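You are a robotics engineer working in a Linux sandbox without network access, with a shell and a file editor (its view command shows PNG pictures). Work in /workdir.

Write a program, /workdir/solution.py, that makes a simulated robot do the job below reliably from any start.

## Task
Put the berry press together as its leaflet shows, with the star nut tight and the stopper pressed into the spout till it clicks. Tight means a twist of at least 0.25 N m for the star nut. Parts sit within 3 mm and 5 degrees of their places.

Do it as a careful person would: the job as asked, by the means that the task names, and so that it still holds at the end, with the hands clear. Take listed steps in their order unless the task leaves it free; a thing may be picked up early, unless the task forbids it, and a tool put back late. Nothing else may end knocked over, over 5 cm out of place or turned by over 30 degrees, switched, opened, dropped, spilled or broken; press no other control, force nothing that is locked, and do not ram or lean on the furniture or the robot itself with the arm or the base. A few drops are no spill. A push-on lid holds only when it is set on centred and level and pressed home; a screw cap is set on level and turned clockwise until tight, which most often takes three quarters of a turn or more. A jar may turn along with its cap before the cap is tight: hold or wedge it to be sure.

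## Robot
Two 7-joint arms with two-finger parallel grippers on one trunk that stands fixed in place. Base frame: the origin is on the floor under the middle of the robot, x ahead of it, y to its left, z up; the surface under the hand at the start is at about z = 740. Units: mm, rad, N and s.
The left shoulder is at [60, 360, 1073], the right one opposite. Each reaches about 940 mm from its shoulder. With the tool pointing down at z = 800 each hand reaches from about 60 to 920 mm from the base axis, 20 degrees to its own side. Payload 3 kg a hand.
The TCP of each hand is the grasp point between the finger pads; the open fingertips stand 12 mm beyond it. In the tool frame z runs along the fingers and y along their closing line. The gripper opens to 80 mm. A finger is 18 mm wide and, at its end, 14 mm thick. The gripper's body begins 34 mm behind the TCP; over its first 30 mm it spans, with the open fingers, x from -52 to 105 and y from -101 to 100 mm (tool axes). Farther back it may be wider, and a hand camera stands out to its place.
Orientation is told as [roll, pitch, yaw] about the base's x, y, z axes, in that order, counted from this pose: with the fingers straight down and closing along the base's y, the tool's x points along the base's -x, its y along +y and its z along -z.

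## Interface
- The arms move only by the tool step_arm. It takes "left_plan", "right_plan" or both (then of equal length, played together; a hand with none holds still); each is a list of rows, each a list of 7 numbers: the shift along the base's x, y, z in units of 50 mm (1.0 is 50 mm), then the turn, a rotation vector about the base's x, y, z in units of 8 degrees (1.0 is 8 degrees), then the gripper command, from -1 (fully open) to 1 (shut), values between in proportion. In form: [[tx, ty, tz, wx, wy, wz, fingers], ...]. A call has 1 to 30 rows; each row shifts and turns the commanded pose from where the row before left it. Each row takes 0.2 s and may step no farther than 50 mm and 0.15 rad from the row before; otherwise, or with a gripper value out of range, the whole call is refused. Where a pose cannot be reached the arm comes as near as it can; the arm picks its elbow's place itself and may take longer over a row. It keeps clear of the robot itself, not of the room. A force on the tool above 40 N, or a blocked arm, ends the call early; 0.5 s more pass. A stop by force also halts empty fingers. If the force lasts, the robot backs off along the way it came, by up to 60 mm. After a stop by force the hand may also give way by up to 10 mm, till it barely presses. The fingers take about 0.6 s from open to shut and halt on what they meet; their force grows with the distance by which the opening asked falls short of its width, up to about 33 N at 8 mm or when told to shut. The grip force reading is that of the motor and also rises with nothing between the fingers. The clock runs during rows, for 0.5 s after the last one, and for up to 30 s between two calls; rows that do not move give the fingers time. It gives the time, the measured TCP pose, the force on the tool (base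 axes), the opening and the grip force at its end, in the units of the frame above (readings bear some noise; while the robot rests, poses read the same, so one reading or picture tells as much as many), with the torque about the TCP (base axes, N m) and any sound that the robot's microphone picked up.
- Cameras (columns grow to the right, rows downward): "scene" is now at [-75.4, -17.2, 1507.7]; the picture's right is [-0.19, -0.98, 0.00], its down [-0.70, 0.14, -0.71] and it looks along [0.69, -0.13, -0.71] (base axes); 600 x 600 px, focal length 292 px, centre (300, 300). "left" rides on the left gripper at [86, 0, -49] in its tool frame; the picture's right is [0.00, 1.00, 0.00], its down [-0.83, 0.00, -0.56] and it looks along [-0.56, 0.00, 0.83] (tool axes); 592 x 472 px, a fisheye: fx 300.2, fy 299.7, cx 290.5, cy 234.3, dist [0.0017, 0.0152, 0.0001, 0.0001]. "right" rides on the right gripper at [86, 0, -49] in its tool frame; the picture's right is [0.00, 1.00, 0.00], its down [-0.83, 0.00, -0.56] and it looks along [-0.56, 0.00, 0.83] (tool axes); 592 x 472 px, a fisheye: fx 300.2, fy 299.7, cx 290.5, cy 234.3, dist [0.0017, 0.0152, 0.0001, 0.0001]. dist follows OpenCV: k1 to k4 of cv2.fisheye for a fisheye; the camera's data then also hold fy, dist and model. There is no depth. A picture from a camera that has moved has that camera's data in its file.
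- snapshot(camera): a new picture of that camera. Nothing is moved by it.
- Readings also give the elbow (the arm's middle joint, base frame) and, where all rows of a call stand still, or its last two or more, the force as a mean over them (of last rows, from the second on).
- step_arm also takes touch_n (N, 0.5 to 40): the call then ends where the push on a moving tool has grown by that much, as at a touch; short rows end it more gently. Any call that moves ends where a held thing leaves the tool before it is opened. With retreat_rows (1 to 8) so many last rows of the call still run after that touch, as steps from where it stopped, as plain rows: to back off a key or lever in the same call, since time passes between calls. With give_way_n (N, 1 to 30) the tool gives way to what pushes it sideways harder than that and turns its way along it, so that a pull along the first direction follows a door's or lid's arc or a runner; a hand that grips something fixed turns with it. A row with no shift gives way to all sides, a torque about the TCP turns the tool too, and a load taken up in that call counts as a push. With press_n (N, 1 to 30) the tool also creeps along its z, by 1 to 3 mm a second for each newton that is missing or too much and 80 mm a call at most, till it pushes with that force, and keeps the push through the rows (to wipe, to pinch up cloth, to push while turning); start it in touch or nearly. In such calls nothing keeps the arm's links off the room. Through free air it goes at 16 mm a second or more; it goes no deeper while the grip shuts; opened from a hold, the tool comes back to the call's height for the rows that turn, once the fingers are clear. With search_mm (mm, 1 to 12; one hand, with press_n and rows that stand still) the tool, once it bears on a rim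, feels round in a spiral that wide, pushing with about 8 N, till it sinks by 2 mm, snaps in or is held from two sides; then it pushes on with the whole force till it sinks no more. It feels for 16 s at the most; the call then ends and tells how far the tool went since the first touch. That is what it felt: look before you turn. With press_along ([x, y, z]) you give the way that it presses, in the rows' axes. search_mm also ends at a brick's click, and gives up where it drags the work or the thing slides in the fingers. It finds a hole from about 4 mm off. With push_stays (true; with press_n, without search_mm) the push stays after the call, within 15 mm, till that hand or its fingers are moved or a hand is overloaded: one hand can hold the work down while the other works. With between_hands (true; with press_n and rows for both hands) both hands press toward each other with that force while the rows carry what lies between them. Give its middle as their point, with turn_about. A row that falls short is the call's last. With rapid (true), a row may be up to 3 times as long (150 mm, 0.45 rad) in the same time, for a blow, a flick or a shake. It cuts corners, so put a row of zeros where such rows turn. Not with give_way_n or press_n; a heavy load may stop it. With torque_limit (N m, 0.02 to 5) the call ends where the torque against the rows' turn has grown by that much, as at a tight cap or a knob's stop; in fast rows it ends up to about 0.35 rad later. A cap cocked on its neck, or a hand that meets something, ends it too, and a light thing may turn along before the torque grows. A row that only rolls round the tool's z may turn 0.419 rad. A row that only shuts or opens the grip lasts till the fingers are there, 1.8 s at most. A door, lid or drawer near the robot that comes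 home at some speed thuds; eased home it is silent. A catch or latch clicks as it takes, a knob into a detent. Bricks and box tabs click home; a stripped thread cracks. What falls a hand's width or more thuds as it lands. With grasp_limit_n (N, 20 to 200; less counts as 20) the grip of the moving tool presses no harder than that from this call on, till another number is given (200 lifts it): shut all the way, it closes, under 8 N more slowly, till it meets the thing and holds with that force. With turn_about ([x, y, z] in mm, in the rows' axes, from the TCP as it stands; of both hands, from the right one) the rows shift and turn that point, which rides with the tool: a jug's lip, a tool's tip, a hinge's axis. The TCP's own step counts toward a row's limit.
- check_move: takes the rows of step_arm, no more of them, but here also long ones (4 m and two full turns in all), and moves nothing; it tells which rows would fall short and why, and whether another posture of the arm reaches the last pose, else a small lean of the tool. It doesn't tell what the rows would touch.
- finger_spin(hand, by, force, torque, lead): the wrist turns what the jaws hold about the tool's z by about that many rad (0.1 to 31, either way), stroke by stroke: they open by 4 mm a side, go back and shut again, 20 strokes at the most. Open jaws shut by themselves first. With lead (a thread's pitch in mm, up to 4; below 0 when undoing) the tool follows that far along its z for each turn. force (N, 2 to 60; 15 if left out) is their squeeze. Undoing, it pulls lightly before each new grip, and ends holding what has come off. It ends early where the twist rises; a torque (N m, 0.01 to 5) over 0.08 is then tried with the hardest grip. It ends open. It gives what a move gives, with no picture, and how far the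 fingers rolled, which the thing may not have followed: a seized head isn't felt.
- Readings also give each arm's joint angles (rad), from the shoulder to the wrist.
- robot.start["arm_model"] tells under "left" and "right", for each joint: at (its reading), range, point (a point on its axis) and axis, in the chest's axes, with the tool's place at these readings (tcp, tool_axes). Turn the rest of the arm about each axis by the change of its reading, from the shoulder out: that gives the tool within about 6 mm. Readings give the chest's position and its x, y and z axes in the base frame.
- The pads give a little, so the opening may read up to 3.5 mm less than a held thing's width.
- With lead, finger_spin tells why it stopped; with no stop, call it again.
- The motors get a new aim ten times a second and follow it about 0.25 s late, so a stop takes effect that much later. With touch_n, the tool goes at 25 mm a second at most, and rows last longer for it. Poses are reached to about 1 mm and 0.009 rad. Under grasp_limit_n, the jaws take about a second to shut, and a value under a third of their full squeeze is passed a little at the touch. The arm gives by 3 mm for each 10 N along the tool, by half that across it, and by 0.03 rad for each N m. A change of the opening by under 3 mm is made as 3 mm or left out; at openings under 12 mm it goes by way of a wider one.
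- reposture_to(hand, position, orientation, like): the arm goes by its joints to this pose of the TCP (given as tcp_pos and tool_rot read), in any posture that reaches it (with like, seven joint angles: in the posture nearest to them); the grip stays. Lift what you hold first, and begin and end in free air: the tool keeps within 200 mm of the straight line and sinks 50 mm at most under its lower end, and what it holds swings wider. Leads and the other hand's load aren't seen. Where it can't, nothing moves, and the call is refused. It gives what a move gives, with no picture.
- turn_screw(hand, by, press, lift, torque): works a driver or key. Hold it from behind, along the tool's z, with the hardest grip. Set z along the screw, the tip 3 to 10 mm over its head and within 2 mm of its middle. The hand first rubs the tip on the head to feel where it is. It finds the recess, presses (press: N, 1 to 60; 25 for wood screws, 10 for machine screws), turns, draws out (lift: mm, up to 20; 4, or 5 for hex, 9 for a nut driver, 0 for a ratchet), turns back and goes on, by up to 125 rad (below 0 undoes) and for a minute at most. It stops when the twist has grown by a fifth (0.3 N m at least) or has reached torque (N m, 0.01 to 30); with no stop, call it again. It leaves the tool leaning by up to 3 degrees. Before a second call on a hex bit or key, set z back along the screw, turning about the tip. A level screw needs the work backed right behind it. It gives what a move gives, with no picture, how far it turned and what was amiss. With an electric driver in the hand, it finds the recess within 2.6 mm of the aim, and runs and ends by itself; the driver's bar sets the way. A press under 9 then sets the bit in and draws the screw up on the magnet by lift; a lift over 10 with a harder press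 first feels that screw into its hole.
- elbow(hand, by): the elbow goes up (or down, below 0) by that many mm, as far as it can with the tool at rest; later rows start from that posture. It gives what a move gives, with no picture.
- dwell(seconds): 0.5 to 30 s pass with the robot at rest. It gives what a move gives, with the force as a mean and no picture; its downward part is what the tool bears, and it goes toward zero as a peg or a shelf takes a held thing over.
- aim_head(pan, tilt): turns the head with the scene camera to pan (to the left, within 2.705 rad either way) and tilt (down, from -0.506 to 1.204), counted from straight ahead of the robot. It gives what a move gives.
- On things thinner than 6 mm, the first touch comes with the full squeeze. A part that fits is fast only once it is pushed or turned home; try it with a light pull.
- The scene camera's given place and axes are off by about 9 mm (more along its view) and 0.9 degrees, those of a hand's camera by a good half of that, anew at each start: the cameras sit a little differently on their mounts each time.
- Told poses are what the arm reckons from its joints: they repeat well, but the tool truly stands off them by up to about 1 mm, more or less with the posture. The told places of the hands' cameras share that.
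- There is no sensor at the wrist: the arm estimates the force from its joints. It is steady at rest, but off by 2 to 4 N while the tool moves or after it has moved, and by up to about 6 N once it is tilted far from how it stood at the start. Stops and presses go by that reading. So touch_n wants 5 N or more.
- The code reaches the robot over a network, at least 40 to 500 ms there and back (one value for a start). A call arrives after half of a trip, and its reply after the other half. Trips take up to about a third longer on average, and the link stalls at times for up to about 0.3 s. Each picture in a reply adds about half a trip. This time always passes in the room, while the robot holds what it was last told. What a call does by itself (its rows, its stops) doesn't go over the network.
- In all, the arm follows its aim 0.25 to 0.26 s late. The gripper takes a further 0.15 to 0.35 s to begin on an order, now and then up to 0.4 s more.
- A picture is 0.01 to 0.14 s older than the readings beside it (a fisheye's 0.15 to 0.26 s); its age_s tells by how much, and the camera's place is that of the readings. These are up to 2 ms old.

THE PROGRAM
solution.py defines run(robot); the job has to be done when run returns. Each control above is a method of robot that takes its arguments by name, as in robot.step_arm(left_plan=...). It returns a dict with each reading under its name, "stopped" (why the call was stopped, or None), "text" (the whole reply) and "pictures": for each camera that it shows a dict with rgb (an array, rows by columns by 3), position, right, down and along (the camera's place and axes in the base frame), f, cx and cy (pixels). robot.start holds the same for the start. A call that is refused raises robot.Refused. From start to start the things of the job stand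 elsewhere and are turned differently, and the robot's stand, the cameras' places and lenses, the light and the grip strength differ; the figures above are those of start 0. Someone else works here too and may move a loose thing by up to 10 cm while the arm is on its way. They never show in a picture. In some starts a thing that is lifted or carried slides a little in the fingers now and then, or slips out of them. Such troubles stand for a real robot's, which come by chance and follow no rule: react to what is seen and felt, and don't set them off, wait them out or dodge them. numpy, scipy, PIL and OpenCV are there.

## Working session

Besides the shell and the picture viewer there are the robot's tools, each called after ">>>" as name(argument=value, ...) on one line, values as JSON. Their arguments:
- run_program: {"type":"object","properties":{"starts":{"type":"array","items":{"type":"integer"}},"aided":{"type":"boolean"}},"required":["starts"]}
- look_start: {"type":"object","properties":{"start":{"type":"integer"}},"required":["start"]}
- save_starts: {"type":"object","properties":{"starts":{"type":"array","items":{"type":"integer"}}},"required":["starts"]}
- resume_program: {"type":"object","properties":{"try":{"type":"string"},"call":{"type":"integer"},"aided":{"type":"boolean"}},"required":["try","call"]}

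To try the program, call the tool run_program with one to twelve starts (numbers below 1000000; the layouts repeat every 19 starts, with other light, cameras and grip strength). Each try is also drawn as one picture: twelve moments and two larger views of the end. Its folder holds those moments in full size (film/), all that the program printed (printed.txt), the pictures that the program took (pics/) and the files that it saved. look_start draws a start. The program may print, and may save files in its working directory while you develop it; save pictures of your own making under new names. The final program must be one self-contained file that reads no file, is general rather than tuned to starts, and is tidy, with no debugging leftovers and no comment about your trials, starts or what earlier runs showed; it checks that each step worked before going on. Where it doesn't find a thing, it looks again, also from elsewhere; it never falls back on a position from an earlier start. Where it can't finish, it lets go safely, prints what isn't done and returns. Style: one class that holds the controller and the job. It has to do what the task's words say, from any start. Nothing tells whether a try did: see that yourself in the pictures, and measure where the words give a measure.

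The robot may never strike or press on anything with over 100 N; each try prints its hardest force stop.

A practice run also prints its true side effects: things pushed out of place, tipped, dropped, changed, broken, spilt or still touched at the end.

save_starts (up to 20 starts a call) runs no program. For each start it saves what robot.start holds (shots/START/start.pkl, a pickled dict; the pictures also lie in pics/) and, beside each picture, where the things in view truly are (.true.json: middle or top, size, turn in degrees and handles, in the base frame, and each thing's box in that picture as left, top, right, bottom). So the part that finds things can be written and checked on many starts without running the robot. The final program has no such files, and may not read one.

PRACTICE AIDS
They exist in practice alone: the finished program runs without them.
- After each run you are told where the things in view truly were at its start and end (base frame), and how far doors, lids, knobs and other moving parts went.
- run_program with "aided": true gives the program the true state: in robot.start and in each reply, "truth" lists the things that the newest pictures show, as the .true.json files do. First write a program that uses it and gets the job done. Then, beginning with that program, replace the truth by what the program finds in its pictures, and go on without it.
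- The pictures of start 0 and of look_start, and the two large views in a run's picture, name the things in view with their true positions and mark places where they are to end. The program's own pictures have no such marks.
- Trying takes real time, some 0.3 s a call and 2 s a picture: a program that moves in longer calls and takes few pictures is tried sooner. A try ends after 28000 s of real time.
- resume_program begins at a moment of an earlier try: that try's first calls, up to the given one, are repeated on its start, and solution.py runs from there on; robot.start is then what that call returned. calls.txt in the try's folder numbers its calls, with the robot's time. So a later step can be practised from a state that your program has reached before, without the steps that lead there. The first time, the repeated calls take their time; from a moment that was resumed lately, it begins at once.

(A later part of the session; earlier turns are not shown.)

View /workdir/view/a.png

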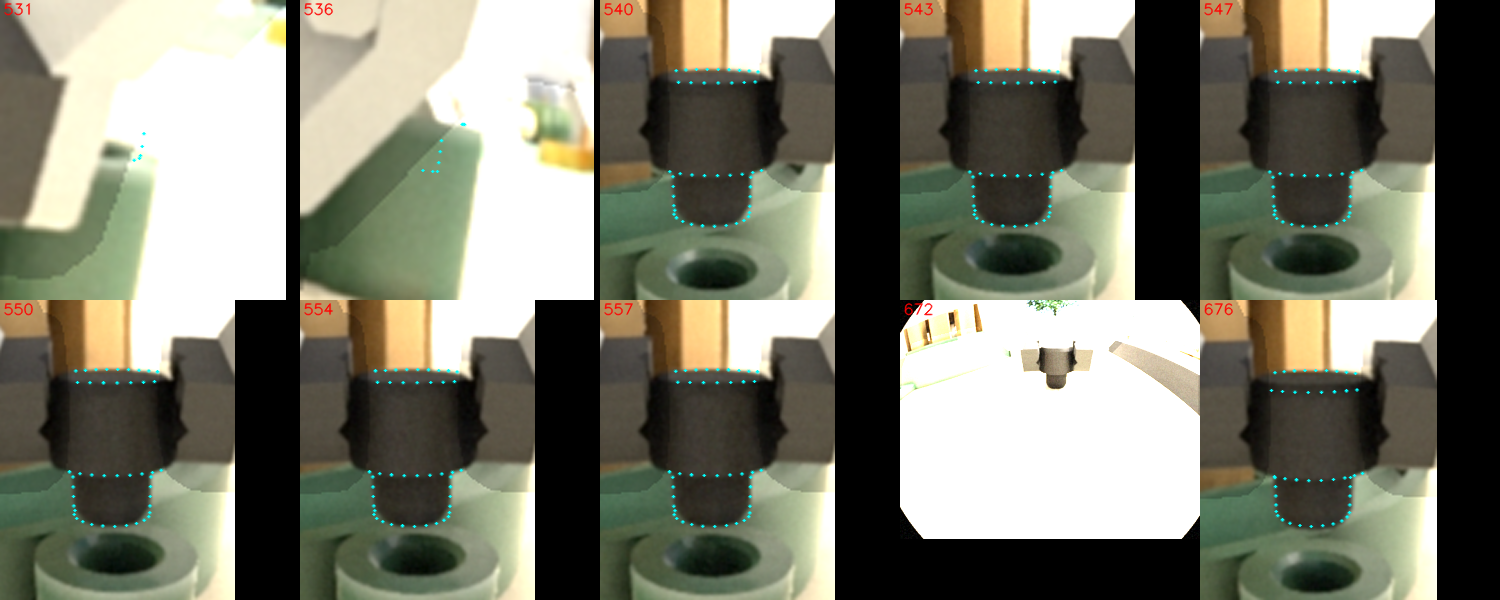

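```bash
cd /workdir; wc -l parts/*.py; cat parts/1_geometry.py parts/2_models.py
```

```text
  192 parts/1_geometry.py
  159 parts/2_models.py
  181 parts/3_motion.py
  237 parts/4_vision.py
  183 parts/5_survey.py
  236 parts/6_handling.py
  134 parts/7_job.py
 1322 total
"""Puts the berry press together in the order of its leaflet.

Things are modelled as boxes and tubes. The same solids give the outlines that are fitted to the
pictures, tell what hides what, and keep the hands clear. Poses are 4 x 4 matrices in mm and rad.
"""
from functools import cache, partial
from itertools import product
from types import SimpleNamespace

import cv2
import numpy as np
from scipy.spatial.transform import Rotation

DEG = np.pi / 180
UP = np.array([0.0, 0.0, 1.0])
TABLE = 740.0
HANDS = ("left", "right")
TRIES = 8
inv = np.linalg.inv
norm = np.linalg.norm


def frame(at=(0, 0, 0), turn=(0, 0, 0)):
    """A pose from a position and a rotation vector."""
    pose = np.eye(4)
    pose[:3, :3] = Rotation.from_rotvec(turn).as_matrix()
    pose[:3, 3] = at
    return pose


def upright(x=0.0, y=0.0, z=0.0, yaw=0.0):
    return frame((x, y, z), (0, 0, yaw))


def carry(pose, points):
    return np.asarray(points) @ pose[:3, :3].T + pose[:3, 3]


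def turn_of(pose):
    return Rotation.from_matrix(pose[:3, :3]).as_rotvec()


def yaw_of(pose):
    """The part of a pose's turn that is about the vertical."""
    return np.arctan2(pose[1, 0] - pose[0, 1], pose[0, 0] + pose[1, 1])


def tilt_of(pose):
    return np.arccos(np.clip(pose[2, 2], -1, 1))


def raised(pose, by):
    return frame(by * UP) @ pose


def backed(tool, by):
    return tool @ frame(-by * UP)


def at_least(pose, z):
    return raised(pose, max(0.0, z - pose[2, 3]))


def apart(one, other):
    return norm(one[:3, 3] - other[:3, 3])


def wrap(angle, period=2 * np.pi):
    return (angle + period / 2) % period - period / 2


def grid(xs, ys, z):
    x, y = np.meshgrid(xs, ys, indexing="ij")
    return np.stack([x, y, np.full(x.shape, z)], -1).astype(float)


def lattice(step, x=0, y=0, z=0):
    """Shifts in even steps, up to x, y and z either way."""
    axes = [step * np.arange(-(span // step), span // step + 1) for span in (x, y, z)]
    return np.stack(np.meshgrid(*axes, indexing="ij"), -1).reshape(-1, 3)


def box(x, y, z, pose=np.eye(4)):
    """A box from its extents along the axes of a pose."""
    span = np.array([x, y, z], float)
    return SimpleNamespace(pose=pose @ frame(span.mean(1)), half=np.ptp(span, axis=1) / 2, bore=None, lobes=0)


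def tube(radius, bore, z, x=0.0, y=0.0, lobes=0.0):
    """An upright tube; lobes is the height of six waves round its outside."""
    half = np.array([radius, radius, (z[1] - z[0]) / 2], float)
    return SimpleNamespace(pose=frame((x, y, np.mean(z))), half=half, bore=bore, lobes=lobes)


def placed(pose, solids):
    return [SimpleNamespace(**{**vars(solid), "pose": pose @ solid.pose}) for solid in solids]


def clearance(solids, points, limit=150.0):
    """The distance of each point from the nearest solid, negative inside and limit at most."""
    nearest = np.full(points.shape[:-1], limit)
    low, high = points.reshape(-1, 3).min(0, initial=1e4), points.reshape(-1, 3).max(0, initial=-1e4)
    for solid in solids:
        middle = solid.pose[:3, 3]
        if norm(middle - np.clip(middle, low, high)) > norm(solid.half) + limit:
            continue
        gap = np.abs((points - middle) @ solid.pose[:3, :3])
        if solid.bore is not None:
            radius = np.hypot(gap[..., 0], gap[..., 1])
            gap[..., 0] = np.maximum(radius - solid.lobes, solid.half[0] + (solid.bore or -1e3) - radius)
            gap[..., 1] = -1e3
        gap -= solid.half
        nearest = np.minimum(nearest, norm(np.maximum(gap, 0), axis=-1) + np.minimum(gap.max(-1), 0))
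    return nearest


def hidden(solids, eye, points, margin=-0.2):
    """Tells which points lie behind a solid, grown by a margin, as seen from the eye."""
    covered = np.zeros(len(points), bool)
    for solid in solids:
        back = inv(solid.pose)
        start = carry(back, eye)
        ray = carry(back, points) - start + 1e-9
        half = solid.half + margin
        near, far = np.sort([(-half - start) / ray, (half - start) / ray], axis=0)
        enter, leave = np.maximum(near.max(1), 0), np.minimum(far.min(1), 1)
        if solid.bore is not None:
            square = (ray[:, :2] ** 2).sum(1)
            middle = -ray[:, :2] @ start[:2] / square
            miss = start[:2] @ start[:2] - middle ** 2 * square
            outer, inner = (np.sqrt(np.maximum(radius ** 2 - miss, 0) / square)
                            for radius in (half[0] - solid.lobes, solid.bore and solid.bore - margin))
            enter, leave = np.maximum(enter, middle - outer), np.minimum(leave, middle + outer)
            leave[(enter >= middle - inner) & (leave <= middle + inner)] = -1
        covered |= leave > enter
    return covered


def line(start, end, spacing, shade=0):
    """Edge marks along a line: rows of point, direction and shade (1 where the right is brighter)."""
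    start, way = np.array(start, float), np.subtract(end, start)
    count = max(2, round(norm(way) / spacing))
    points = start + way * (np.arange(count)[:, None] + 0.8) / (count + 0.6)
    return np.c_[points, np.tile([*way / norm(way), shade], (count, 1))]


def ring(radius, z, spacing, shade=0, x=0.0, lobes=0.0):
    """Edge marks round a level circle, counter-clockwise."""
    angle = np.linspace(0, 2 * np.pi, max(12, round(2 * np.pi * radius / spacing)), endpoint=False)
    circle = (radius + lobes * np.cos(6 * angle)) * np.exp(1j * angle)
    way = np.roll(circle, -1) - np.roll(circle, 1)
    way /= abs(way)
    ones = np.ones_like(angle)
    return np.c_[x + circle.real, circle.imag, z * ones, way.real, way.imag, 0 * ones, shade * ones]


def carry_marks(pose, marks):
    return np.c_[carry(pose, marks[:, :3]), marks[:, 3:6] @ pose[:3, :3].T, marks[:, 6]]


def outline(solids, eye, spacing):
    """Edge marks on the edges and silhouettes of solids, hidden ones included."""
    found = []
    for solid in solids:
        half, marks = solid.half, []
        if solid.bore is None:
            for axis in np.flatnonzero(half > 1.5):
                for corner in ([1, 1, 1], [1, 1, -1], [1, -1, 1], [1, -1, -1]):
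                    end = np.roll(corner, axis) * half
                    marks.append(line(end - 2 * half[axis] * np.eye(3)[axis], end, spacing))
        else:
            for z in (-half[2], half[2]):
                marks.append(ring(half[0], z, spacing, lobes=solid.lobes))
                if solid.bore:
                    marks.append(ring(solid.bore, z, spacing))
            x, y, _ = carry(inv(solid.pose), eye)
            if np.hypot(x, y) > half[0] and not solid.lobes:
                for side in (-1, 1):
                    rim = half[0] * np.exp(1j * (np.arctan2(y, x) + side * np.arccos(half[0] / np.hypot(x, y))))
                    marks.append(line((rim.real, rim.imag, -half[2]), (rim.real, rim.imag, half[2]), spacing))
        found.append(carry_marks(solid.pose, np.concatenate(marks)))
    return np.concatenate(found)


def sample(image, pixels):
    """Interpolates an image at any array of pixel positions."""
    flat = pixels.reshape(-1, 2).astype(np.float32)
    rows = np.pad(flat, ((0, 1000 - len(flat) % 1000), (0, 0))).reshape(-1, 1000, 2)
    values = cv2.remap(image, rows, None, cv2.INTER_LINEAR)
    return values.reshape(-1, *image.shape[2:])[:len(flat)].reshape(pixels.shape[:-1] + image.shape[2:])


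# Each thing stands on z = 0 of its own frame. Seats are in the frame of the base, whose spout points along -x.
SPOUT = -114.0
SPINDLE_TOP = 183.7
BLOCK_TOP = 14.6
SOCKETS = [upright(yaw=k * 30 * DEG) @ upright(60, 0, 22) for k in range(12)]
SEATS = {
    "base": [upright()], "disc": [upright(z=40)], "stave": SOCKETS, "hoop": [upright(z=106)],
    "plunger": [upright(z=61)], "spacer": [upright(z=113), upright(z=135)], "washer": [upright(z=157)],
    "nut": [upright(z=162)], "stopper": [upright(SPOUT, 0, 25)],
}
SLOTS = [upright(x, y, 6) for x in (-42, 0, 42) for y in (-60, -20, 20, 60)]
SHAPES = {
    "base": [tube(5.73, 0, (40, SPINDLE_TOP)), tube(99.75, 93.6, (0, 36)), tube(72, 0, (0, 39)),
             tube(14.8, 7.55, (0, 36), x=SPOUT), box((-14, 14), (-126, 126), (0, 14))],
    "disc": [tube(49.9, 6.4, (0, 5.1)), tube(13, 6.4, (5.1, 21.1))],
    "stave": [box((-6, 6), (-11, 11), (1, 99))],
    "hoop": [tube(72.9, 56.9, (16.1, 19.1)), tube(72.9, 69, (0, 16.1))],
    "plunger": [tube(48.6, 6.4, (0, 12.5)), tube(16.9, 6.4, (12.5, 52.3))],
    "spacer": [tube(22.9, 8.4, (0, 22)), tube(18, 6.4, (2, 20))],
    "washer": [tube(17.9, 7.3, (0, 5.2))],
    "nut": [tube(24, 6.1, (11.7, 25.8), lobes=2), tube(12, 6.1, (0, 11.7))],
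    "stopper": [tube(10.7, 0, (11.3, 25.6)), tube(6.7, 0, (1.3, 11.3))],
    "rack": [box((-66.5, 66.5), (-84, 84), (0, 26.2))],
    "block": [box((-25, 25), (-29.7, 29.7), (0, 5.5)), box((-25, 25), (-11, 11), (5.5, BLOCK_TOP))],
    "leaflet": [box((0, 3), (-209, 209), (0, 297), frame(turn=(0, 28 * DEG, 0))), box((0, 200), (-209, 209), (0, 3))],
    "pumpkin": [tube(90, 0, (0, 110)), tube(25, 0, (110, 165))],
}
# Mean and spread of log brightness, log red / green and log blue / green, against the table top.
COLOURS = {
    "base": ((-0.85, -0.33, -0.03), (0.5, 0.14, 0.15)),
    "disc": ((-0.2, -0.05, 0.12), (0.6, 0.06, 0.06)),
    "stave": ((-0.35, 0.19, -0.26), (0.4, 0.07, 0.09)),
    "hoop": ((-0.2, -0.03, 0.11), (0.5, 0.05, 0.05)),
    "plunger": ((-0.22, 0.11, -0.08), (0.3, 0.045, 0.08)),
    "spacer": ((-0.93, 0.2, -0.11), (0.3, 0.09, 0.12)),
    "washer": ((-0.3, 0.18, -0.85), (0.7, 0.14, 0.3)),
    "nut": ((-0.7, 0.95, 0.05), (0.6, 0.35, 0.25)),
    "pumpkin": ((-0.7, 0.7, -0.5), (0.5, 0.2, 0.25)),
    "stopper": ((-1.5, -0.04, 0.14), (0.45, 0.12, 0.16)),
}
LOOKALIKES = {"disc": ["hoop"], "hoop": ["disc"], "plunger": ["rack", "block"]}
REVERSIBLE = ("stave", "spacer", "washer")
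# The point held, the TCP's distance behind it, the width there, and the tool's pitches for fitting, best first.
LEANING = (0, 10, 20, -10, -20, -30, -40)
GRIPS = {
    "disc": ((0, 0, 13), 9, 26, LEANING), "stave": ((-1, 0, 93), 9, 22, (0,)),
    "hoop": ((0, -65, 20), 3.5, 16, (-50,)), "plunger": ((0, 0, 43), 9, 34, LEANING),
    "spacer": ((0, 0, 11), 9, 46, LEANING), "washer": ((0, 0, 2.6), 7, 36, LEANING),
    "nut": ((0, 0, 18.7), 3.3, 52, (0,)), "stopper": ((0, 0, 18.4), 6.6, 22, (20, -70)),
}
STEEPEST = 53 * DEG
# The table, the walls behind it and to its left, in the frame of the base that is bolted to it.
ROOM = [box((-250, 445), (-1500, 635), (-40, 0)), box((465, 600), (-1500, 1500), (0, 900)),
        box((-900, 600), (690, 800), (0, 900))]
SHOULDERS = {"left": np.array([60, 360, 1073]), "right": np.array([60, -360, 1073])}
SIDES = {"left": 1, "right": -1}
CAMERA = np.array([[0, -0.8267, -0.5627, 86], [1, 0, 0, 0], [0, -0.5627, 0.8267, -49], [0, 0, 0, 1]])
TOOL_DOWN = np.diag([-1.0, 1.0, -1.0, 1.0])
# Palm, plug, camera, its bracket and the wrist in the tool frame.
HAND = [box((-20, 20), (-102, 102), (-62, -34)), box((-32, 32), (-102, 102), (-100, -62)),
        box((-52, -20), (-15, 15), (-75, -45)), box((-22, 22), (-21, 21), (-25, 0), CAMERA),
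        box((20, 90), (-20, 20), (-100, -75)), tube(55, 0, (-270, -100))]


def base_marks():
    """The sharp edges on top of the base: sockets, collar, rim and spout."""
    corners = [(-6.6, -11.55, 17.5), (6.6, -11.55, 17.5), (6.6, 11.55, 17.5), (-6.6, 11.55, 17.5)]
    socket = [line(corners[k - 1], corners[k], 4.5, 1) for k in range(4)]
    socket.append(line((11.5, -17, 18.3), (11.5, 17, 18.3), 6, -1))
    marks = [carry_marks(pose, np.concatenate(socket)) for pose in SOCKETS]
    marks += [ring(99.75, 36, 5), ring(93.6, 36, 5, 1), ring(14.8, 36, 4, x=SPOUT), ring(7.55, 36, 3, 1, x=SPOUT)]
    return np.concatenate(marks)


def middle_of(name, pose):
    """A thing's frame, moved half way up it."""
    ends = [solid.pose[2, 3] + side * solid.half[2] for solid in SHAPES[name] for side in (1, -1)]
    return pose @ upright(z=(min(ends) + max(ends)) / 2)


def reverse(name, pose):
    """The same pose of a reversible part, told from its other end."""
    middle = middle_of(name, np.eye(4))
    return pose @ middle @ frame(turn=(np.pi, 0, 0)) @ inv(middle)


def is_at(name, pose, seat):
    return apart(middle_of(name, pose), middle_of(name, seat)) < 3.5 and tilt_of(pose) < 5 * DEG


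def all_round(pose, step=15):
    return [pose @ upright(yaw=yaw * DEG) for yaw in range(0, 360, step)]


@cache
def grips(name):
    """Ways to hold a part, in its frame. A direct one serves to fit it; any other, to stand it up."""
    point, back, width, pitches = GRIPS[name]
    stave, found = name == "stave", []
    for yaw in range(0, 360, 90 if stave else 15):
        for pitch in range(-180, 180, 10):
            for down in (0, 15, 30, 43) if stave else (0,):
                pose = upright(yaw=yaw * DEG) @ backed(tool_at(point - down * UP, 0, pitch * DEG), back)
                thin = stave and yaw % 180 > 0
                direct = pitch in pitches and not (thin or down)
                lean = max(0, -50 - pitch, pitch - (50 if stave else 20))
                found.append(SimpleNamespace(pose=pose, width=12 if thin else width, direct=direct,
                                             cost=abs(pitch - pitches[0]) * 0.7 if direct else 2 * lean + down / 3))
    return found


def fingers(opening):
    """Both fingers in the tool frame: each a pad and a shank that slants outward."""
    one = [box((-9, 9), (0, 14), (-9, 12)), box((-10, 10), (-7, 7), (-34, 0), frame((0, 9, -7), (30 * DEG, 0, 0)))]
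    return [solid for yaw in (0, np.pi) for solid in placed(upright(yaw=yaw) @ upright(y=opening / 2), one)]


def gripper(opening):
    return fingers(opening) + HAND


def skin(solids, spacing=12):
    """Points along the edges of solids."""
    return outline(solids, 1e3 * UP, spacing)[:, :3] if solids else np.zeros((0, 3))


def tool_at(at, yaw=0.0, pitch=0.0):
    """A tool pose with the fingers down; a pitch points them forward, away from the camera."""
    return upright(*at, yaw) @ frame(turn=(0, -pitch, 0)) @ TOOL_DOWN


def winding(hand, tool):
    """The tool's yaw as the wrist has to wind for it, and the last joint's angle. The arms are mirrored."""
    x, y, _ = carry(tool, -210 * UP) - SHOULDERS[hand]
    twist = wrap(SIDES[hand] * (yaw_of(tool @ TOOL_DOWN) - np.arctan2(y, x)) + 45 * DEG) - 45 * DEG
    return SIDES[hand] * twist + np.arctan2(y, x), twist


def in_reach(hand, tool):
    way = carry(tool, -210 * UP) - SHOULDERS[hand]
    along = way @ tool[:3, 2]
    span = np.hypot(along, norm(way - along * tool[:3, 2]) - 88)
    return 240 < span < 700 and -3.58 < winding(hand, tool)[1] < 2.0


def between(hand, start, end, stride):
    """Poses along a straight line, stride mm apart at most, with the wrist turning the way its range allows."""
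    ends = []
    for tool in (start, end):
        yaw = winding(hand, tool)[0]
        ends.append(np.r_[tool[:3, 3], yaw, turn_of(upright(yaw=-yaw) @ tool @ TOOL_DOWN)])
    way = ends[1] - ends[0]
    count = int(np.ceil(max(1, norm(way[:3]), 285 * (abs(way[3]) + norm(way[4:]))) / stride))
    return [upright(*value[:4]) @ frame(turn=value[4:]) @ TOOL_DOWN for value in np.linspace(*ends, count + 1)[1:]]


BASE_MARKS = base_marks()
```

```bash
cd /workdir; cat parts/3_motion.py parts/4_vision.py
```

```text
class BerryPress:
    """The controller and the job. A step that goes wrong raises RuntimeError and is tried again."""

    def __init__(self, robot):
        self.robot = robot
        self.state = robot.start
        self.troubles = (RuntimeError, ValueError, robot.Refused)
        self.sounds = []
        self.aim = {hand: self.tool(hand) for hand in HANDS}
        self.opening = dict.fromkeys(HANDS, 80.0)
        self.mount = {camera: np.eye(4) for camera in (*HANDS, "scene")}
        self.light = {camera: np.full(3, 150.0) for camera in self.mount}
        self.bench = upright(550, 0, TABLE)
        self.base = {}
        self.things = []
        self.hand = "left"
        self.load = None
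        self.doubt = 0
        self.dice = np.random.default_rng(0)

    # ------------------------------------------------------------------ moving

    def tool(self, hand):
        turn = Rotation.from_euler("xyz", self.state[hand + "_tool_rot"]).as_rotvec()
        return frame(self.state[hand + "_tcp_pos"], turn) @ TOOL_DOWN

    def width(self, hand):
        return self.state[hand + "_gripper_width"]

    def send(self, control, **arguments):
        self.state = getattr(self.robot, control)(**arguments)
        self.sounds += [text for text in self.state["text"].splitlines() if text.startswith("heard")]

    def follow(self, hand, measured, share=1.0):
        """Draws the record of the commanded pose toward a measured one."""
        change = inv(self.aim[hand]) @ measured
        self.aim[hand] = self.aim[hand] @ frame(share * change[:3, 3], share * turn_of(change))

    def rows(self, hand, poses):
        steps = zip([self.aim[hand], *poses], poses)
        return [[float(value) for value in (*(end - start)[:3, 3] / 50, *turn_of(end @ inv(start)) / (8 * DEG),
                                            1 - self.opening[hand] / 40)] for start, end in steps]

    def play(self, hand, poses, **options):
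        """Sends the tool through poses, a row each. Tells whether it got through without a stop."""
        for first in range(0, len(poses), 30):
            batch = poses[first:first + 30]
            self.send("step_arm", **{hand + "_plan": self.rows(hand, batch)}, **options)
            self.aim[hand] = self.tool(hand) if self.state["stopped"] else batch[-1]
            self.check_load()
            if self.state["stopped"]:
                return False
        return True

    def check_load(self):
        if self.load and (self.width(self.hand) < self.load.width - 6 or "left the tool" in str(self.state["stopped"])):
            raise RuntimeError(f"the {self.let_go().name} slipped out of the fingers")

    def let_go(self):
        """Notes that the held thing is on its own, and has to be seen before its place counts as known."""
        load, self.load = self.load, None
        load.thing.pose, load.thing.lost = self.aim[self.hand] @ load.pose, True
        return load.thing

    def path(self, hand, corners, stride=40):
        corners = [self.aim[hand], *corners]
        return [pose for start, end in zip(corners, corners[1:]) if not np.allclose(start, end)
                for pose in between(hand, start, end, stride)]

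    def move(self, hand, *corners, stride=40):
        """Goes through free air along straight lines."""
        if not self.play(hand, self.path(hand, corners, stride) + [corners[-1]]):
            raise RuntimeError(f"the {hand} arm was stopped on its way: {self.state['stopped']}")
        if "out of reach" in self.state["text"]:
            self.follow(hand, self.tool(hand))
            if apart(self.aim[hand], corners[-1]) > 6:
                raise RuntimeError(f"the {hand} arm fell short of its aim")

    def feel(self, hand, goal, speed, touch):
        """Goes to a pose at speed mm/s. Tells whether it got there without a push of touch newtons."""
        return self.play(hand, self.path(hand, [goal], speed / 5), touch_n=touch)

    def grip(self, hand, opening):
        self.opening[hand] = opening
        self.play(hand, [self.aim[hand]])

    def reaches(self, hand, goal):
        """Tells whether the arm can come down to a pose from where it is."""
        if not (in_reach(hand, goal) and in_reach(hand, raised(goal, 50))):
            return False
        self.use(hand)
        poses = self.path(hand, [raised(self.aim[hand], 50), raised(goal, 100), goal], 110)
        return "short" not in self.robot.check_move(**{hand + "_plan": self.rows(hand, poses)})["text"]

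    def obstacles(self, *but):
        """The solids of all things whose place is known, but for those named and the one held."""
        but = [*but, self.load and self.load.thing]
        things = [thing for thing in self.things if not thing.lost and not any(thing is other for other in but)]
        return [solid for thing in things for solid in self.solids(thing)]

    def solids(self, thing):
        return placed(thing.pose if thing.seat is None else self.bench @ thing.seat, SHAPES[thing.name])

    def moving(self, hand):
        """The solids that ride with a tool."""
        held = placed(self.load.pose, SHAPES[self.load.thing.name]) if self.load and hand == self.hand else []
        return gripper(max(self.opening[hand], self.width(hand))) + held

    def gauge(self, moving, *but):
        """A function that tells how far solids that ride with the tool stay from everything at a tool pose."""
        fixed = self.obstacles(*but) + placed(self.bench, ROOM)
        points, corners = skin(moving, 9), skin(self.obstacles(*but), 9)

        def room(tool):
            near = corners[norm(corners - tool[:3, 3], axis=1) < 220]
            return min(clearance(fixed, carry(tool, points), 30).min(),
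                       clearance(moving, carry(inv(tool), near), 30).min(initial=30))

        return room

    def straighten(self, hand):
        """Brings the elbow back upright, as it wanders sideways toward the wall while the wrist winds."""
        joints = self.state[hand + "_joint angles"]
        if abs(joints[2]) > 0.6 and not self.load:
            self.move(hand, at_least(self.aim[hand], 1030))
            self.send("reposture_to", hand=hand, position=self.state[hand + "_tcp_pos"], orientation=self.state[hand + "_tool_rot"],
                      like=[joints[0] + joints[2], joints[1], 0, joints[3], 0, joints[5], joints[6]])
            self.aim[hand] = self.tool(hand)

    def travel(self, hand, goal):
        """Goes to a pose over whatever stands between, no higher than need be but clear above loose parts."""
        self.straighten(hand)
        room, points, heights = self.gauge(self.moving(hand)), skin(self.moving(hand)), []
        poses = [self.aim[hand], *between(hand, self.aim[hand], goal, 13)]
        for pose in poses:
            pose = raised(pose, max(0, TABLE + 60 - carry(pose, points)[:, 2].min()))
            while room(pose) < 14 and pose[2, 3] < 1150:
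                pose = raised(pose, 10)
            heights.append(pose[2, 3])
        heights = np.minimum(np.maximum.accumulate(heights), np.maximum.accumulate(heights[::-1])[::-1])
        corners = [at_least(poses[k], heights[max(k - 4, 0):k + 5].max()) for k in (*range(0, len(poses), 3), len(poses) - 1)]
        self.move(hand, *corners, goal)

    def park(self, hand):
        rest = tool_at((540, self.bench[1, 3] + 420 * SIDES[hand], 1130))
        if apart(self.aim[hand], rest) > 20:
            self.travel(hand, rest)

    def use(self, hand):
        """Gets the other hand out of the way, and takes the base to stand where this one has seen it."""
        self.park(HANDS[hand == "left"])
        self.hand, self.bench = hand, self.base.get(hand, self.bench)

    def whim(self):
        """Chance that varies the choices, the more so the more tries have failed."""
        return self.doubt * self.dice.normal()

    def view_of(self, hand, point, distance, yaw=0.0, pitch=0.0):
        """A picture with this point in its middle."""
        turn = tool_at((0, 0, 0), yaw + self.whim() * DEG, pitch)
        self.use(hand)
        self.travel(hand, frame(point - carry(turn @ CAMERA, distance * UP)) @ turn)
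        return self.look(hand)

    def views_round(self, point):
        """Pictures of a place from above and from all sides that a hand can get to."""
        hand = min(HANDS, key=lambda hand: norm(point - SHOULDERS[hand]))
        self.use(hand)
        self.opening[hand] = 80
        room, views = self.gauge(gripper(80)), []
        for side in (-110, 110j, 110, -110j, 0):
            eye = (point[0] + side.real, point[1] + side.imag, TABLE + 300)
            for yaw, pitch in ((0, -25), (50, -25), (-50, -25), (0, 0), (120, -25), (-120, -25)):
                turn = tool_at((0, 0, 0), yaw * DEG, pitch * DEG)
                tool = frame(eye - (turn @ CAMERA)[:3, 3]) @ turn
                if room(tool) > 14 and self.reaches(hand, tool):
                    self.travel(hand, tool)
                    views.append(self.look(hand))
                    break
        return views

    # ------------------------------------------------------------------ pictures

    def look(self, camera):
        """Takes a picture and prepares it for the search by colour and by edges."""
        self.send("dwell", seconds=0.5)
        picture = self.robot.snapshot(camera=camera)["pictures"][camera]
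        told = np.eye(4)
        axes = np.transpose([picture["right"], picture["down"], picture["along"]])
        told[:3, :3], told[:3, 3] = Rotation.from_matrix(axes).as_matrix(), picture["position"]
        image = cv2.GaussianBlur(np.asarray(picture["rgb"], np.float32), (0, 0), 0.6)
        view = SimpleNamespace(
            camera=camera, told=told, tool=told @ inv(CAMERA),
            focal=np.array([picture["f"], picture.get("fy", picture["f"])]),
            centre=np.array([picture["cx"], picture["cy"]]),
            fisheye=picture["dist"] if picture.get("model") == "fisheye" else None)
        if camera in HANDS:
            self.follow(camera, view.tool, 0.5)
        view.mask = self.open_pixels(view, image.shape[:2])
        table = self.table_colour(view, image)
        view.image = image * np.float32(150 / table.mean())
        logs = np.log((image + 4) / (table + 4)).astype(np.float32)
        view.colour = np.dstack([logs.mean(2), logs[..., 0] - logs[..., 1], logs[..., 2] - logs[..., 1]])
        across, down = (cv2.Sobel(view.image, -1, dx, 1 - dx) / 8 for dx in (1, 0))
        tensor = np.dstack([(across ** 2 - down ** 2).mean(2), (2 * across * down).mean(2)])
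        strength = (across ** 2 + down ** 2).mean(2)
        view.grain = tensor * (view.mask / (strength + 12))[..., None]
        return view

    def open_pixels(self, view, size):
        """The pixels that show the room, not the hand itself or the corners of the lens."""
        mask = np.zeros(size, np.float32)
        mask[3:-3, 3:-3] = 1
        if view.camera in HANDS:
            rows, columns = np.indices(size)
            mask[np.hypot(columns - view.centre[0], rows - view.centre[1]) > 315] = 0
            mask[rows > 432 - 0.0006 * (columns - view.centre[0]) ** 2] = 0
            for solid in placed(view.tool, fingers(self.width(view.camera))):
                hull = cv2.convexHull(self.project(view, skin([solid], 4)).astype(np.int32))
                cv2.fillConvexPoly(mask, hull, 0)
                cv2.polylines(mask, [hull], True, 0, 11)
        return mask

    def table_colour(self, view, image):
        """The colour of the bare table top near the camera, which stands for the light."""
        points = carry(self.bench, grid(range(-200, 200, 15), range(-500, 500, 15), 0).reshape(-1, 3))
        pixels = self.project(view, points)
        shown = sample(view.mask, pixels) > 0.9
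        if shown.sum() > 100:
            nearest = np.argsort(norm(points[shown] - view.told[:3, 3], axis=1))[:900]
            colours = sample(image, pixels[shown][nearest])
            self.light[view.camera] = np.median(colours[colours.sum(1) >= np.quantile(colours.sum(1), 0.3)], axis=0)
        return self.light[view.camera]

    def eye(self, view):
        return view.told @ self.mount[view.camera]

    def project(self, view, points):
        seen = carry(inv(self.eye(view)), points)
        if view.fisheye is None:
            scale = 1 / np.maximum(seen[..., 2], 1e-3)
        else:
            radius = np.hypot(seen[..., 0], seen[..., 1]) + 1e-9
            angle = np.arctan2(radius, seen[..., 2])
            scale = angle * np.polyval([*view.fisheye[::-1], 1], angle * angle) / radius
        return view.centre + view.focal * seen[..., :2] * scale[..., None]

    # ------------------------------------------------------------------ finding things

    def marks(self, view, solids, pose, others=()):
        """The edge marks of a thing that this view can show, in the thing's frame."""
        eye = carry(inv(pose), self.eye(view)[:3, 3])
        spacing = max(2.0, norm(eye - solids[0].pose[:3, 3]) / 70, max(solid.half.max() for solid in solids) / 25)
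        if solids is SHAPES["base"]:
            marks = np.concatenate([BASE_MARKS, outline(solids[:1], eye, 6)])
        else:
            marks = outline(solids, eye, spacing)
        marks = marks[sample(view.mask, self.project(view, carry(pose, marks[:, :3]))) > 0.9]
        return marks[~hidden([*solids, *placed(inv(pose), others)], eye, marks[:, :3])]

    def likeness(self, views, solids, pose, shifts=np.zeros((1, 3)), others=()):
        """How well the pictures' edges follow a thing's outline (0 to 1), for each shift of its pose."""
        total, count = np.zeros(len(shifts)), 10
        for view in views:
            marks = carry_marks(pose, self.marks(view, solids, pose, others))
            way = self.project(view, marks[:, :3] + marks[:, 3:6]) - self.project(view, marks[:, :3])
            double = 2 * np.arctan2(way[:, 1], way[:, 0])
            grain = sample(view.grain, self.project(view, marks[:, :3] + shifts[:, None]))
            total -= grain[..., 0] @ np.cos(double) + grain[..., 1] @ np.sin(double)
            count += len(marks)
        return total / count

    def scan(self, views, solids, poses, shifts, others=()):
        """The one of these poses, at any of these shifts, that the pictures' edges follow best."""
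        scores = np.array([self.likeness(views, solids, pose, shifts, others) for pose in poses])
        best, shift = np.unravel_index(scores.argmax(), scores.shape)
        return frame(shifts[shift]) @ poses[best]

    def match(self, view, solids, pose, reach, others=()):
        """Pairs each edge mark with the picture's edge beside it, up to reach pixels away."""
        marks = self.marks(view, solids, pose, others)
        pixels = self.project(view, carry(pose, marks[:, :3]))
        along = self.project(view, carry(pose, marks[:, :3] + 0.3 * marks[:, 3:6])) - pixels
        along /= norm(along, axis=1, keepdims=True) + 1e-9
        across = np.c_[-along[:, 1], along[:, 0]]
        steps = np.arange(-reach - 1.5, reach + 1.6, 0.5)
        strips = pixels[:, None] + steps[:, None] * across[:, None]
        profile = sum(sample(view.image, strips + side * along[:, None]) for side in (-1, 0, 1)) / 3
        rise, shade = profile[:, 2:] - profile[:, :-2], marks[:, 6:]
        slope = np.where(shade == 0, norm(rise, axis=2) / 3 ** 0.5, np.maximum(rise.mean(2) * shade, 0))
        before, peak, after = slope[:, :-2], slope[:, 1:-1], slope[:, 2:]
        merit = np.sqrt(peak) * (peak >= before) * (peak > after) * np.exp(-0.5 * (steps[2:-2] / reach) ** 2)
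        best = np.arange(len(marks)), merit.argmax(1)
        offset = steps[2:-2][best[1]] + (before - after)[best] / np.minimum(4 * (before - 2 * peak + after)[best], -1e-6)
        weight = np.clip((peak[best] - 1) / 4, 0, 1) * (merit[best] > 0)
        return SimpleNamespace(view=view, points=marks[:, :3], across=across, weight=weight,
                               pixels=pixels + np.where(weight > 0, offset, 0)[:, None] * across)

    def fit(self, views, solids, pose, spread, reaches=(4, 3, 2, 1.5), others=(), pivot=None, seeds=None):
        """Fits a pose to the pictures' edges.

        spread tells how far it may shift (mm) and turn (degrees) about the pivot. With seeds, the
        pose as each view sees it alone, the camera's mount is fitted too.
        """
        pivot, camera = pose if pivot is None else pivot, views[0].camera
        spread = np.array([*spread, 8, 8, 8, 1, 1, 1] if seeds else spread, float)
        spread *= np.resize([1, 1, 1, DEG, DEG, DEG], len(spread))
        free, state = np.flatnonzero(spread), np.zeros(len(spread))

        def pose_at(values):
            if seeds:
                self.mount[camera] = frame(values[6:9], values[9:])
            return pivot @ frame(values[:3], values[3:6]) @ inv(pivot) @ pose

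        def errors(values):
            moved = pose_at(values)
            return np.concatenate([((self.project(pair.view, carry(moved, pair.points)) - pair.pixels)
                                    * pair.across).sum(1) for pair in pairs])

        for turn, reach in enumerate(reaches):
            guesses = seeds if seeds and not turn else [pose_at(state)] * len(views)
            pairs = [self.match(view, solids, guess, reach, others) for view, guess in zip(views, guesses)]
            weight, error = np.concatenate([pair.weight for pair in pairs]), errors(state)
            slopes = np.transpose([(errors(state + 0.01 * spread * np.eye(len(state))[k]) - error) / 0.01 for k in free])
            change, trust = np.zeros(len(free)), weight
            for _ in range(8):
                change = -np.linalg.solve(slopes.T @ (slopes * trust[:, None]) + np.eye(len(free)),
                                          slopes.T @ (trust * error) + state[free] / spread[free])
                trust = weight / (1 + (3 * (error + slopes @ change) / reach) ** 2)
            state[free] += change * spread[free]
        return pose_at(state)

    def tint(self, view, name, points):
        """How much a picture shows a thing's colour at these points (0 to 1), and whether it shows them."""
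        (mean, spread), pixels = COLOURS[name], self.project(view, points)
        tint = np.exp(-0.5 * (((sample(view.colour, pixels) - mean) / spread) ** 2).sum(-1))
        return tint, sample(view.mask, pixels) > 0.9

    def tint_from_above(self, views, name, points):
        total, count = np.zeros(points.shape[:-1]), 1e-3
        for view in views:
            (tint, shown), ray = self.tint(view, name, points), self.eye(view)[:3, 3] - points
            weight = shown * (ray[..., 2] / norm(ray, axis=-1)) ** 4
            total, count = total + weight * tint, count + weight
        return total / count

    def spots(self, views, name, solids, centre, reach, count=4, barred=()):
        """Places round centre where the colours look most like the thing seen from above."""
        step = 3.0
        points = carry(frame(centre), grid(*(np.arange(-span, span + 1, step) for span in reach), 0))
        top = max(solids, key=lambda solid: solid.half[0])
        height, radius = top.pose[2, 3] + top.half[2], top.half[0]
        span = step * np.arange(-((radius + 14) // step), (radius + 14) // step + 1)
        out = norm(grid(span, span, 0), axis=-1)
        face, beside = (out < radius - 1) & (out >= (top.bore or 0)), (out > radius + 5) & (out < radius + 14)
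        if (top.bore or 0) > 20:
            beside |= out < top.bore - 8
        score = cv2.filter2D(self.tint_from_above(views, name, points + height * UP), -1, face / face.sum() - beside / beside.sum())
        score[clearance(barred, points + 2 * UP) < 0.7 * radius] = 0
        found = []
        while len(found) < count and score.max() > 0.1:
            best = np.unravel_index(score.argmax(), score.shape)
            found.append((points[best], score[best]))
            score[norm(points - points[best], axis=-1) < 1.5 * radius] = 0
        return found


    def evidence(self, views, thing, points):
        """How much the pictures say that a thing fills these points (0 to 1), known things left out."""
        tints, shown = np.transpose([self.tint(view, thing.name, points) for view in views], (1, 0, 2))
        votes = np.where(shown, np.minimum(3 * tints, 1), 0.45)
        likely = np.flatnonzero((votes > 0.5).sum(0) >= min(2, len(views) / 4))
        others, names = self.obstacles(thing), (thing.name, "leaflet", "pumpkin", *LOOKALIKES.get(thing.name, ()))
        alike = self.obstacles(thing, *(other for other in self.things if other.name not in names))
        votes, near = votes[:, likely], points[likely]
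        for view, vote in zip(views, votes):
            eye = self.eye(view)[:3, 3]
            vote[hidden(others, eye, near) | hidden(alike, eye, 3 * near - 2 * eye, 1.5)] = 0.45
        found = np.zeros(len(points))
        found[likely] = votes.mean(0) ** 2 * (clearance(others, near, 5) > -1)
        return found

    def guesses(self, views, thing, centre, reach):
        """Poses, in any attitude, in which a thing best fills the space that shows its colour."""
        solids, step = SHAPES[thing.name], max(3, max(reach) // 90)
        space = lattice(step, *reach, 100) + (*centre[:2], TABLE + 99)
        field = self.evidence(views, thing, space)
        size = 2 * (np.array([*reach, 100]) // step) + 1
        around = lattice(1.5, 84, 84, 108)
        depth = clearance(solids, around)
        body, shell = (self.dice.choice(around[chosen], 100) for chosen in (depth < 0, (depth > 3) & (depth < 7)))
        middle = body.mean(0)
        points, weights = np.r_[body, shell] - middle, np.repeat([0.01, -0.005], 100)

        def score(turns, places):
            cells = np.rint((points @ turns.as_matrix().transpose(0, 2, 1) + places[:, None] - space[0]) / step).astype(int)
            inside = ((cells >= 0) & (cells < size)).all(-1)
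            return (field[np.ravel_multi_index(cells.T, size, mode="clip").T] * inside) @ weights

        if not field.any():
            return []
        turns = Rotation.random(12000, self.dice)
        places = self.dice.choice(space, 12000, p=field ** 3 / (field ** 3).sum()) - turns.apply(self.dice.choice(points[:100], 12000))
        best = np.argsort(-score(turns, places))[:150]
        for spread in np.geomspace(1, 0.12, 24):
            shake = spread * self.dice.normal(size=(150, 20, 6)) * (np.arange(20) > 0)[:, None]
            turns = Rotation.from_rotvec(0.25 * shake[..., 3:].reshape(-1, 3)) * turns[np.repeat(best, 20)]
            places = places[np.repeat(best, 20)] + 6 * shake[..., :3].reshape(-1, 3)
            scores = score(turns, places)
            best = 20 * np.arange(150) + scores.reshape(150, 20).argmax(1)
        found = []
        for k in sorted(best, key=lambda k: -scores[k]):
            pose = frame(places[k], turns[k].as_rotvec()) @ frame(-middle)
            known = [other for other, _ in found]
            known += [reverse(thing.name, other) for other in known if thing.name in REVERSIBLE]
            if scores[k] > 0.1 and all(apart(pose, other) > 15 or pose[:3, 2] @ other[:3, 2] < 0.87 for other in known):
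                found.append((pose, scores[k]))
        return found[:12]
```

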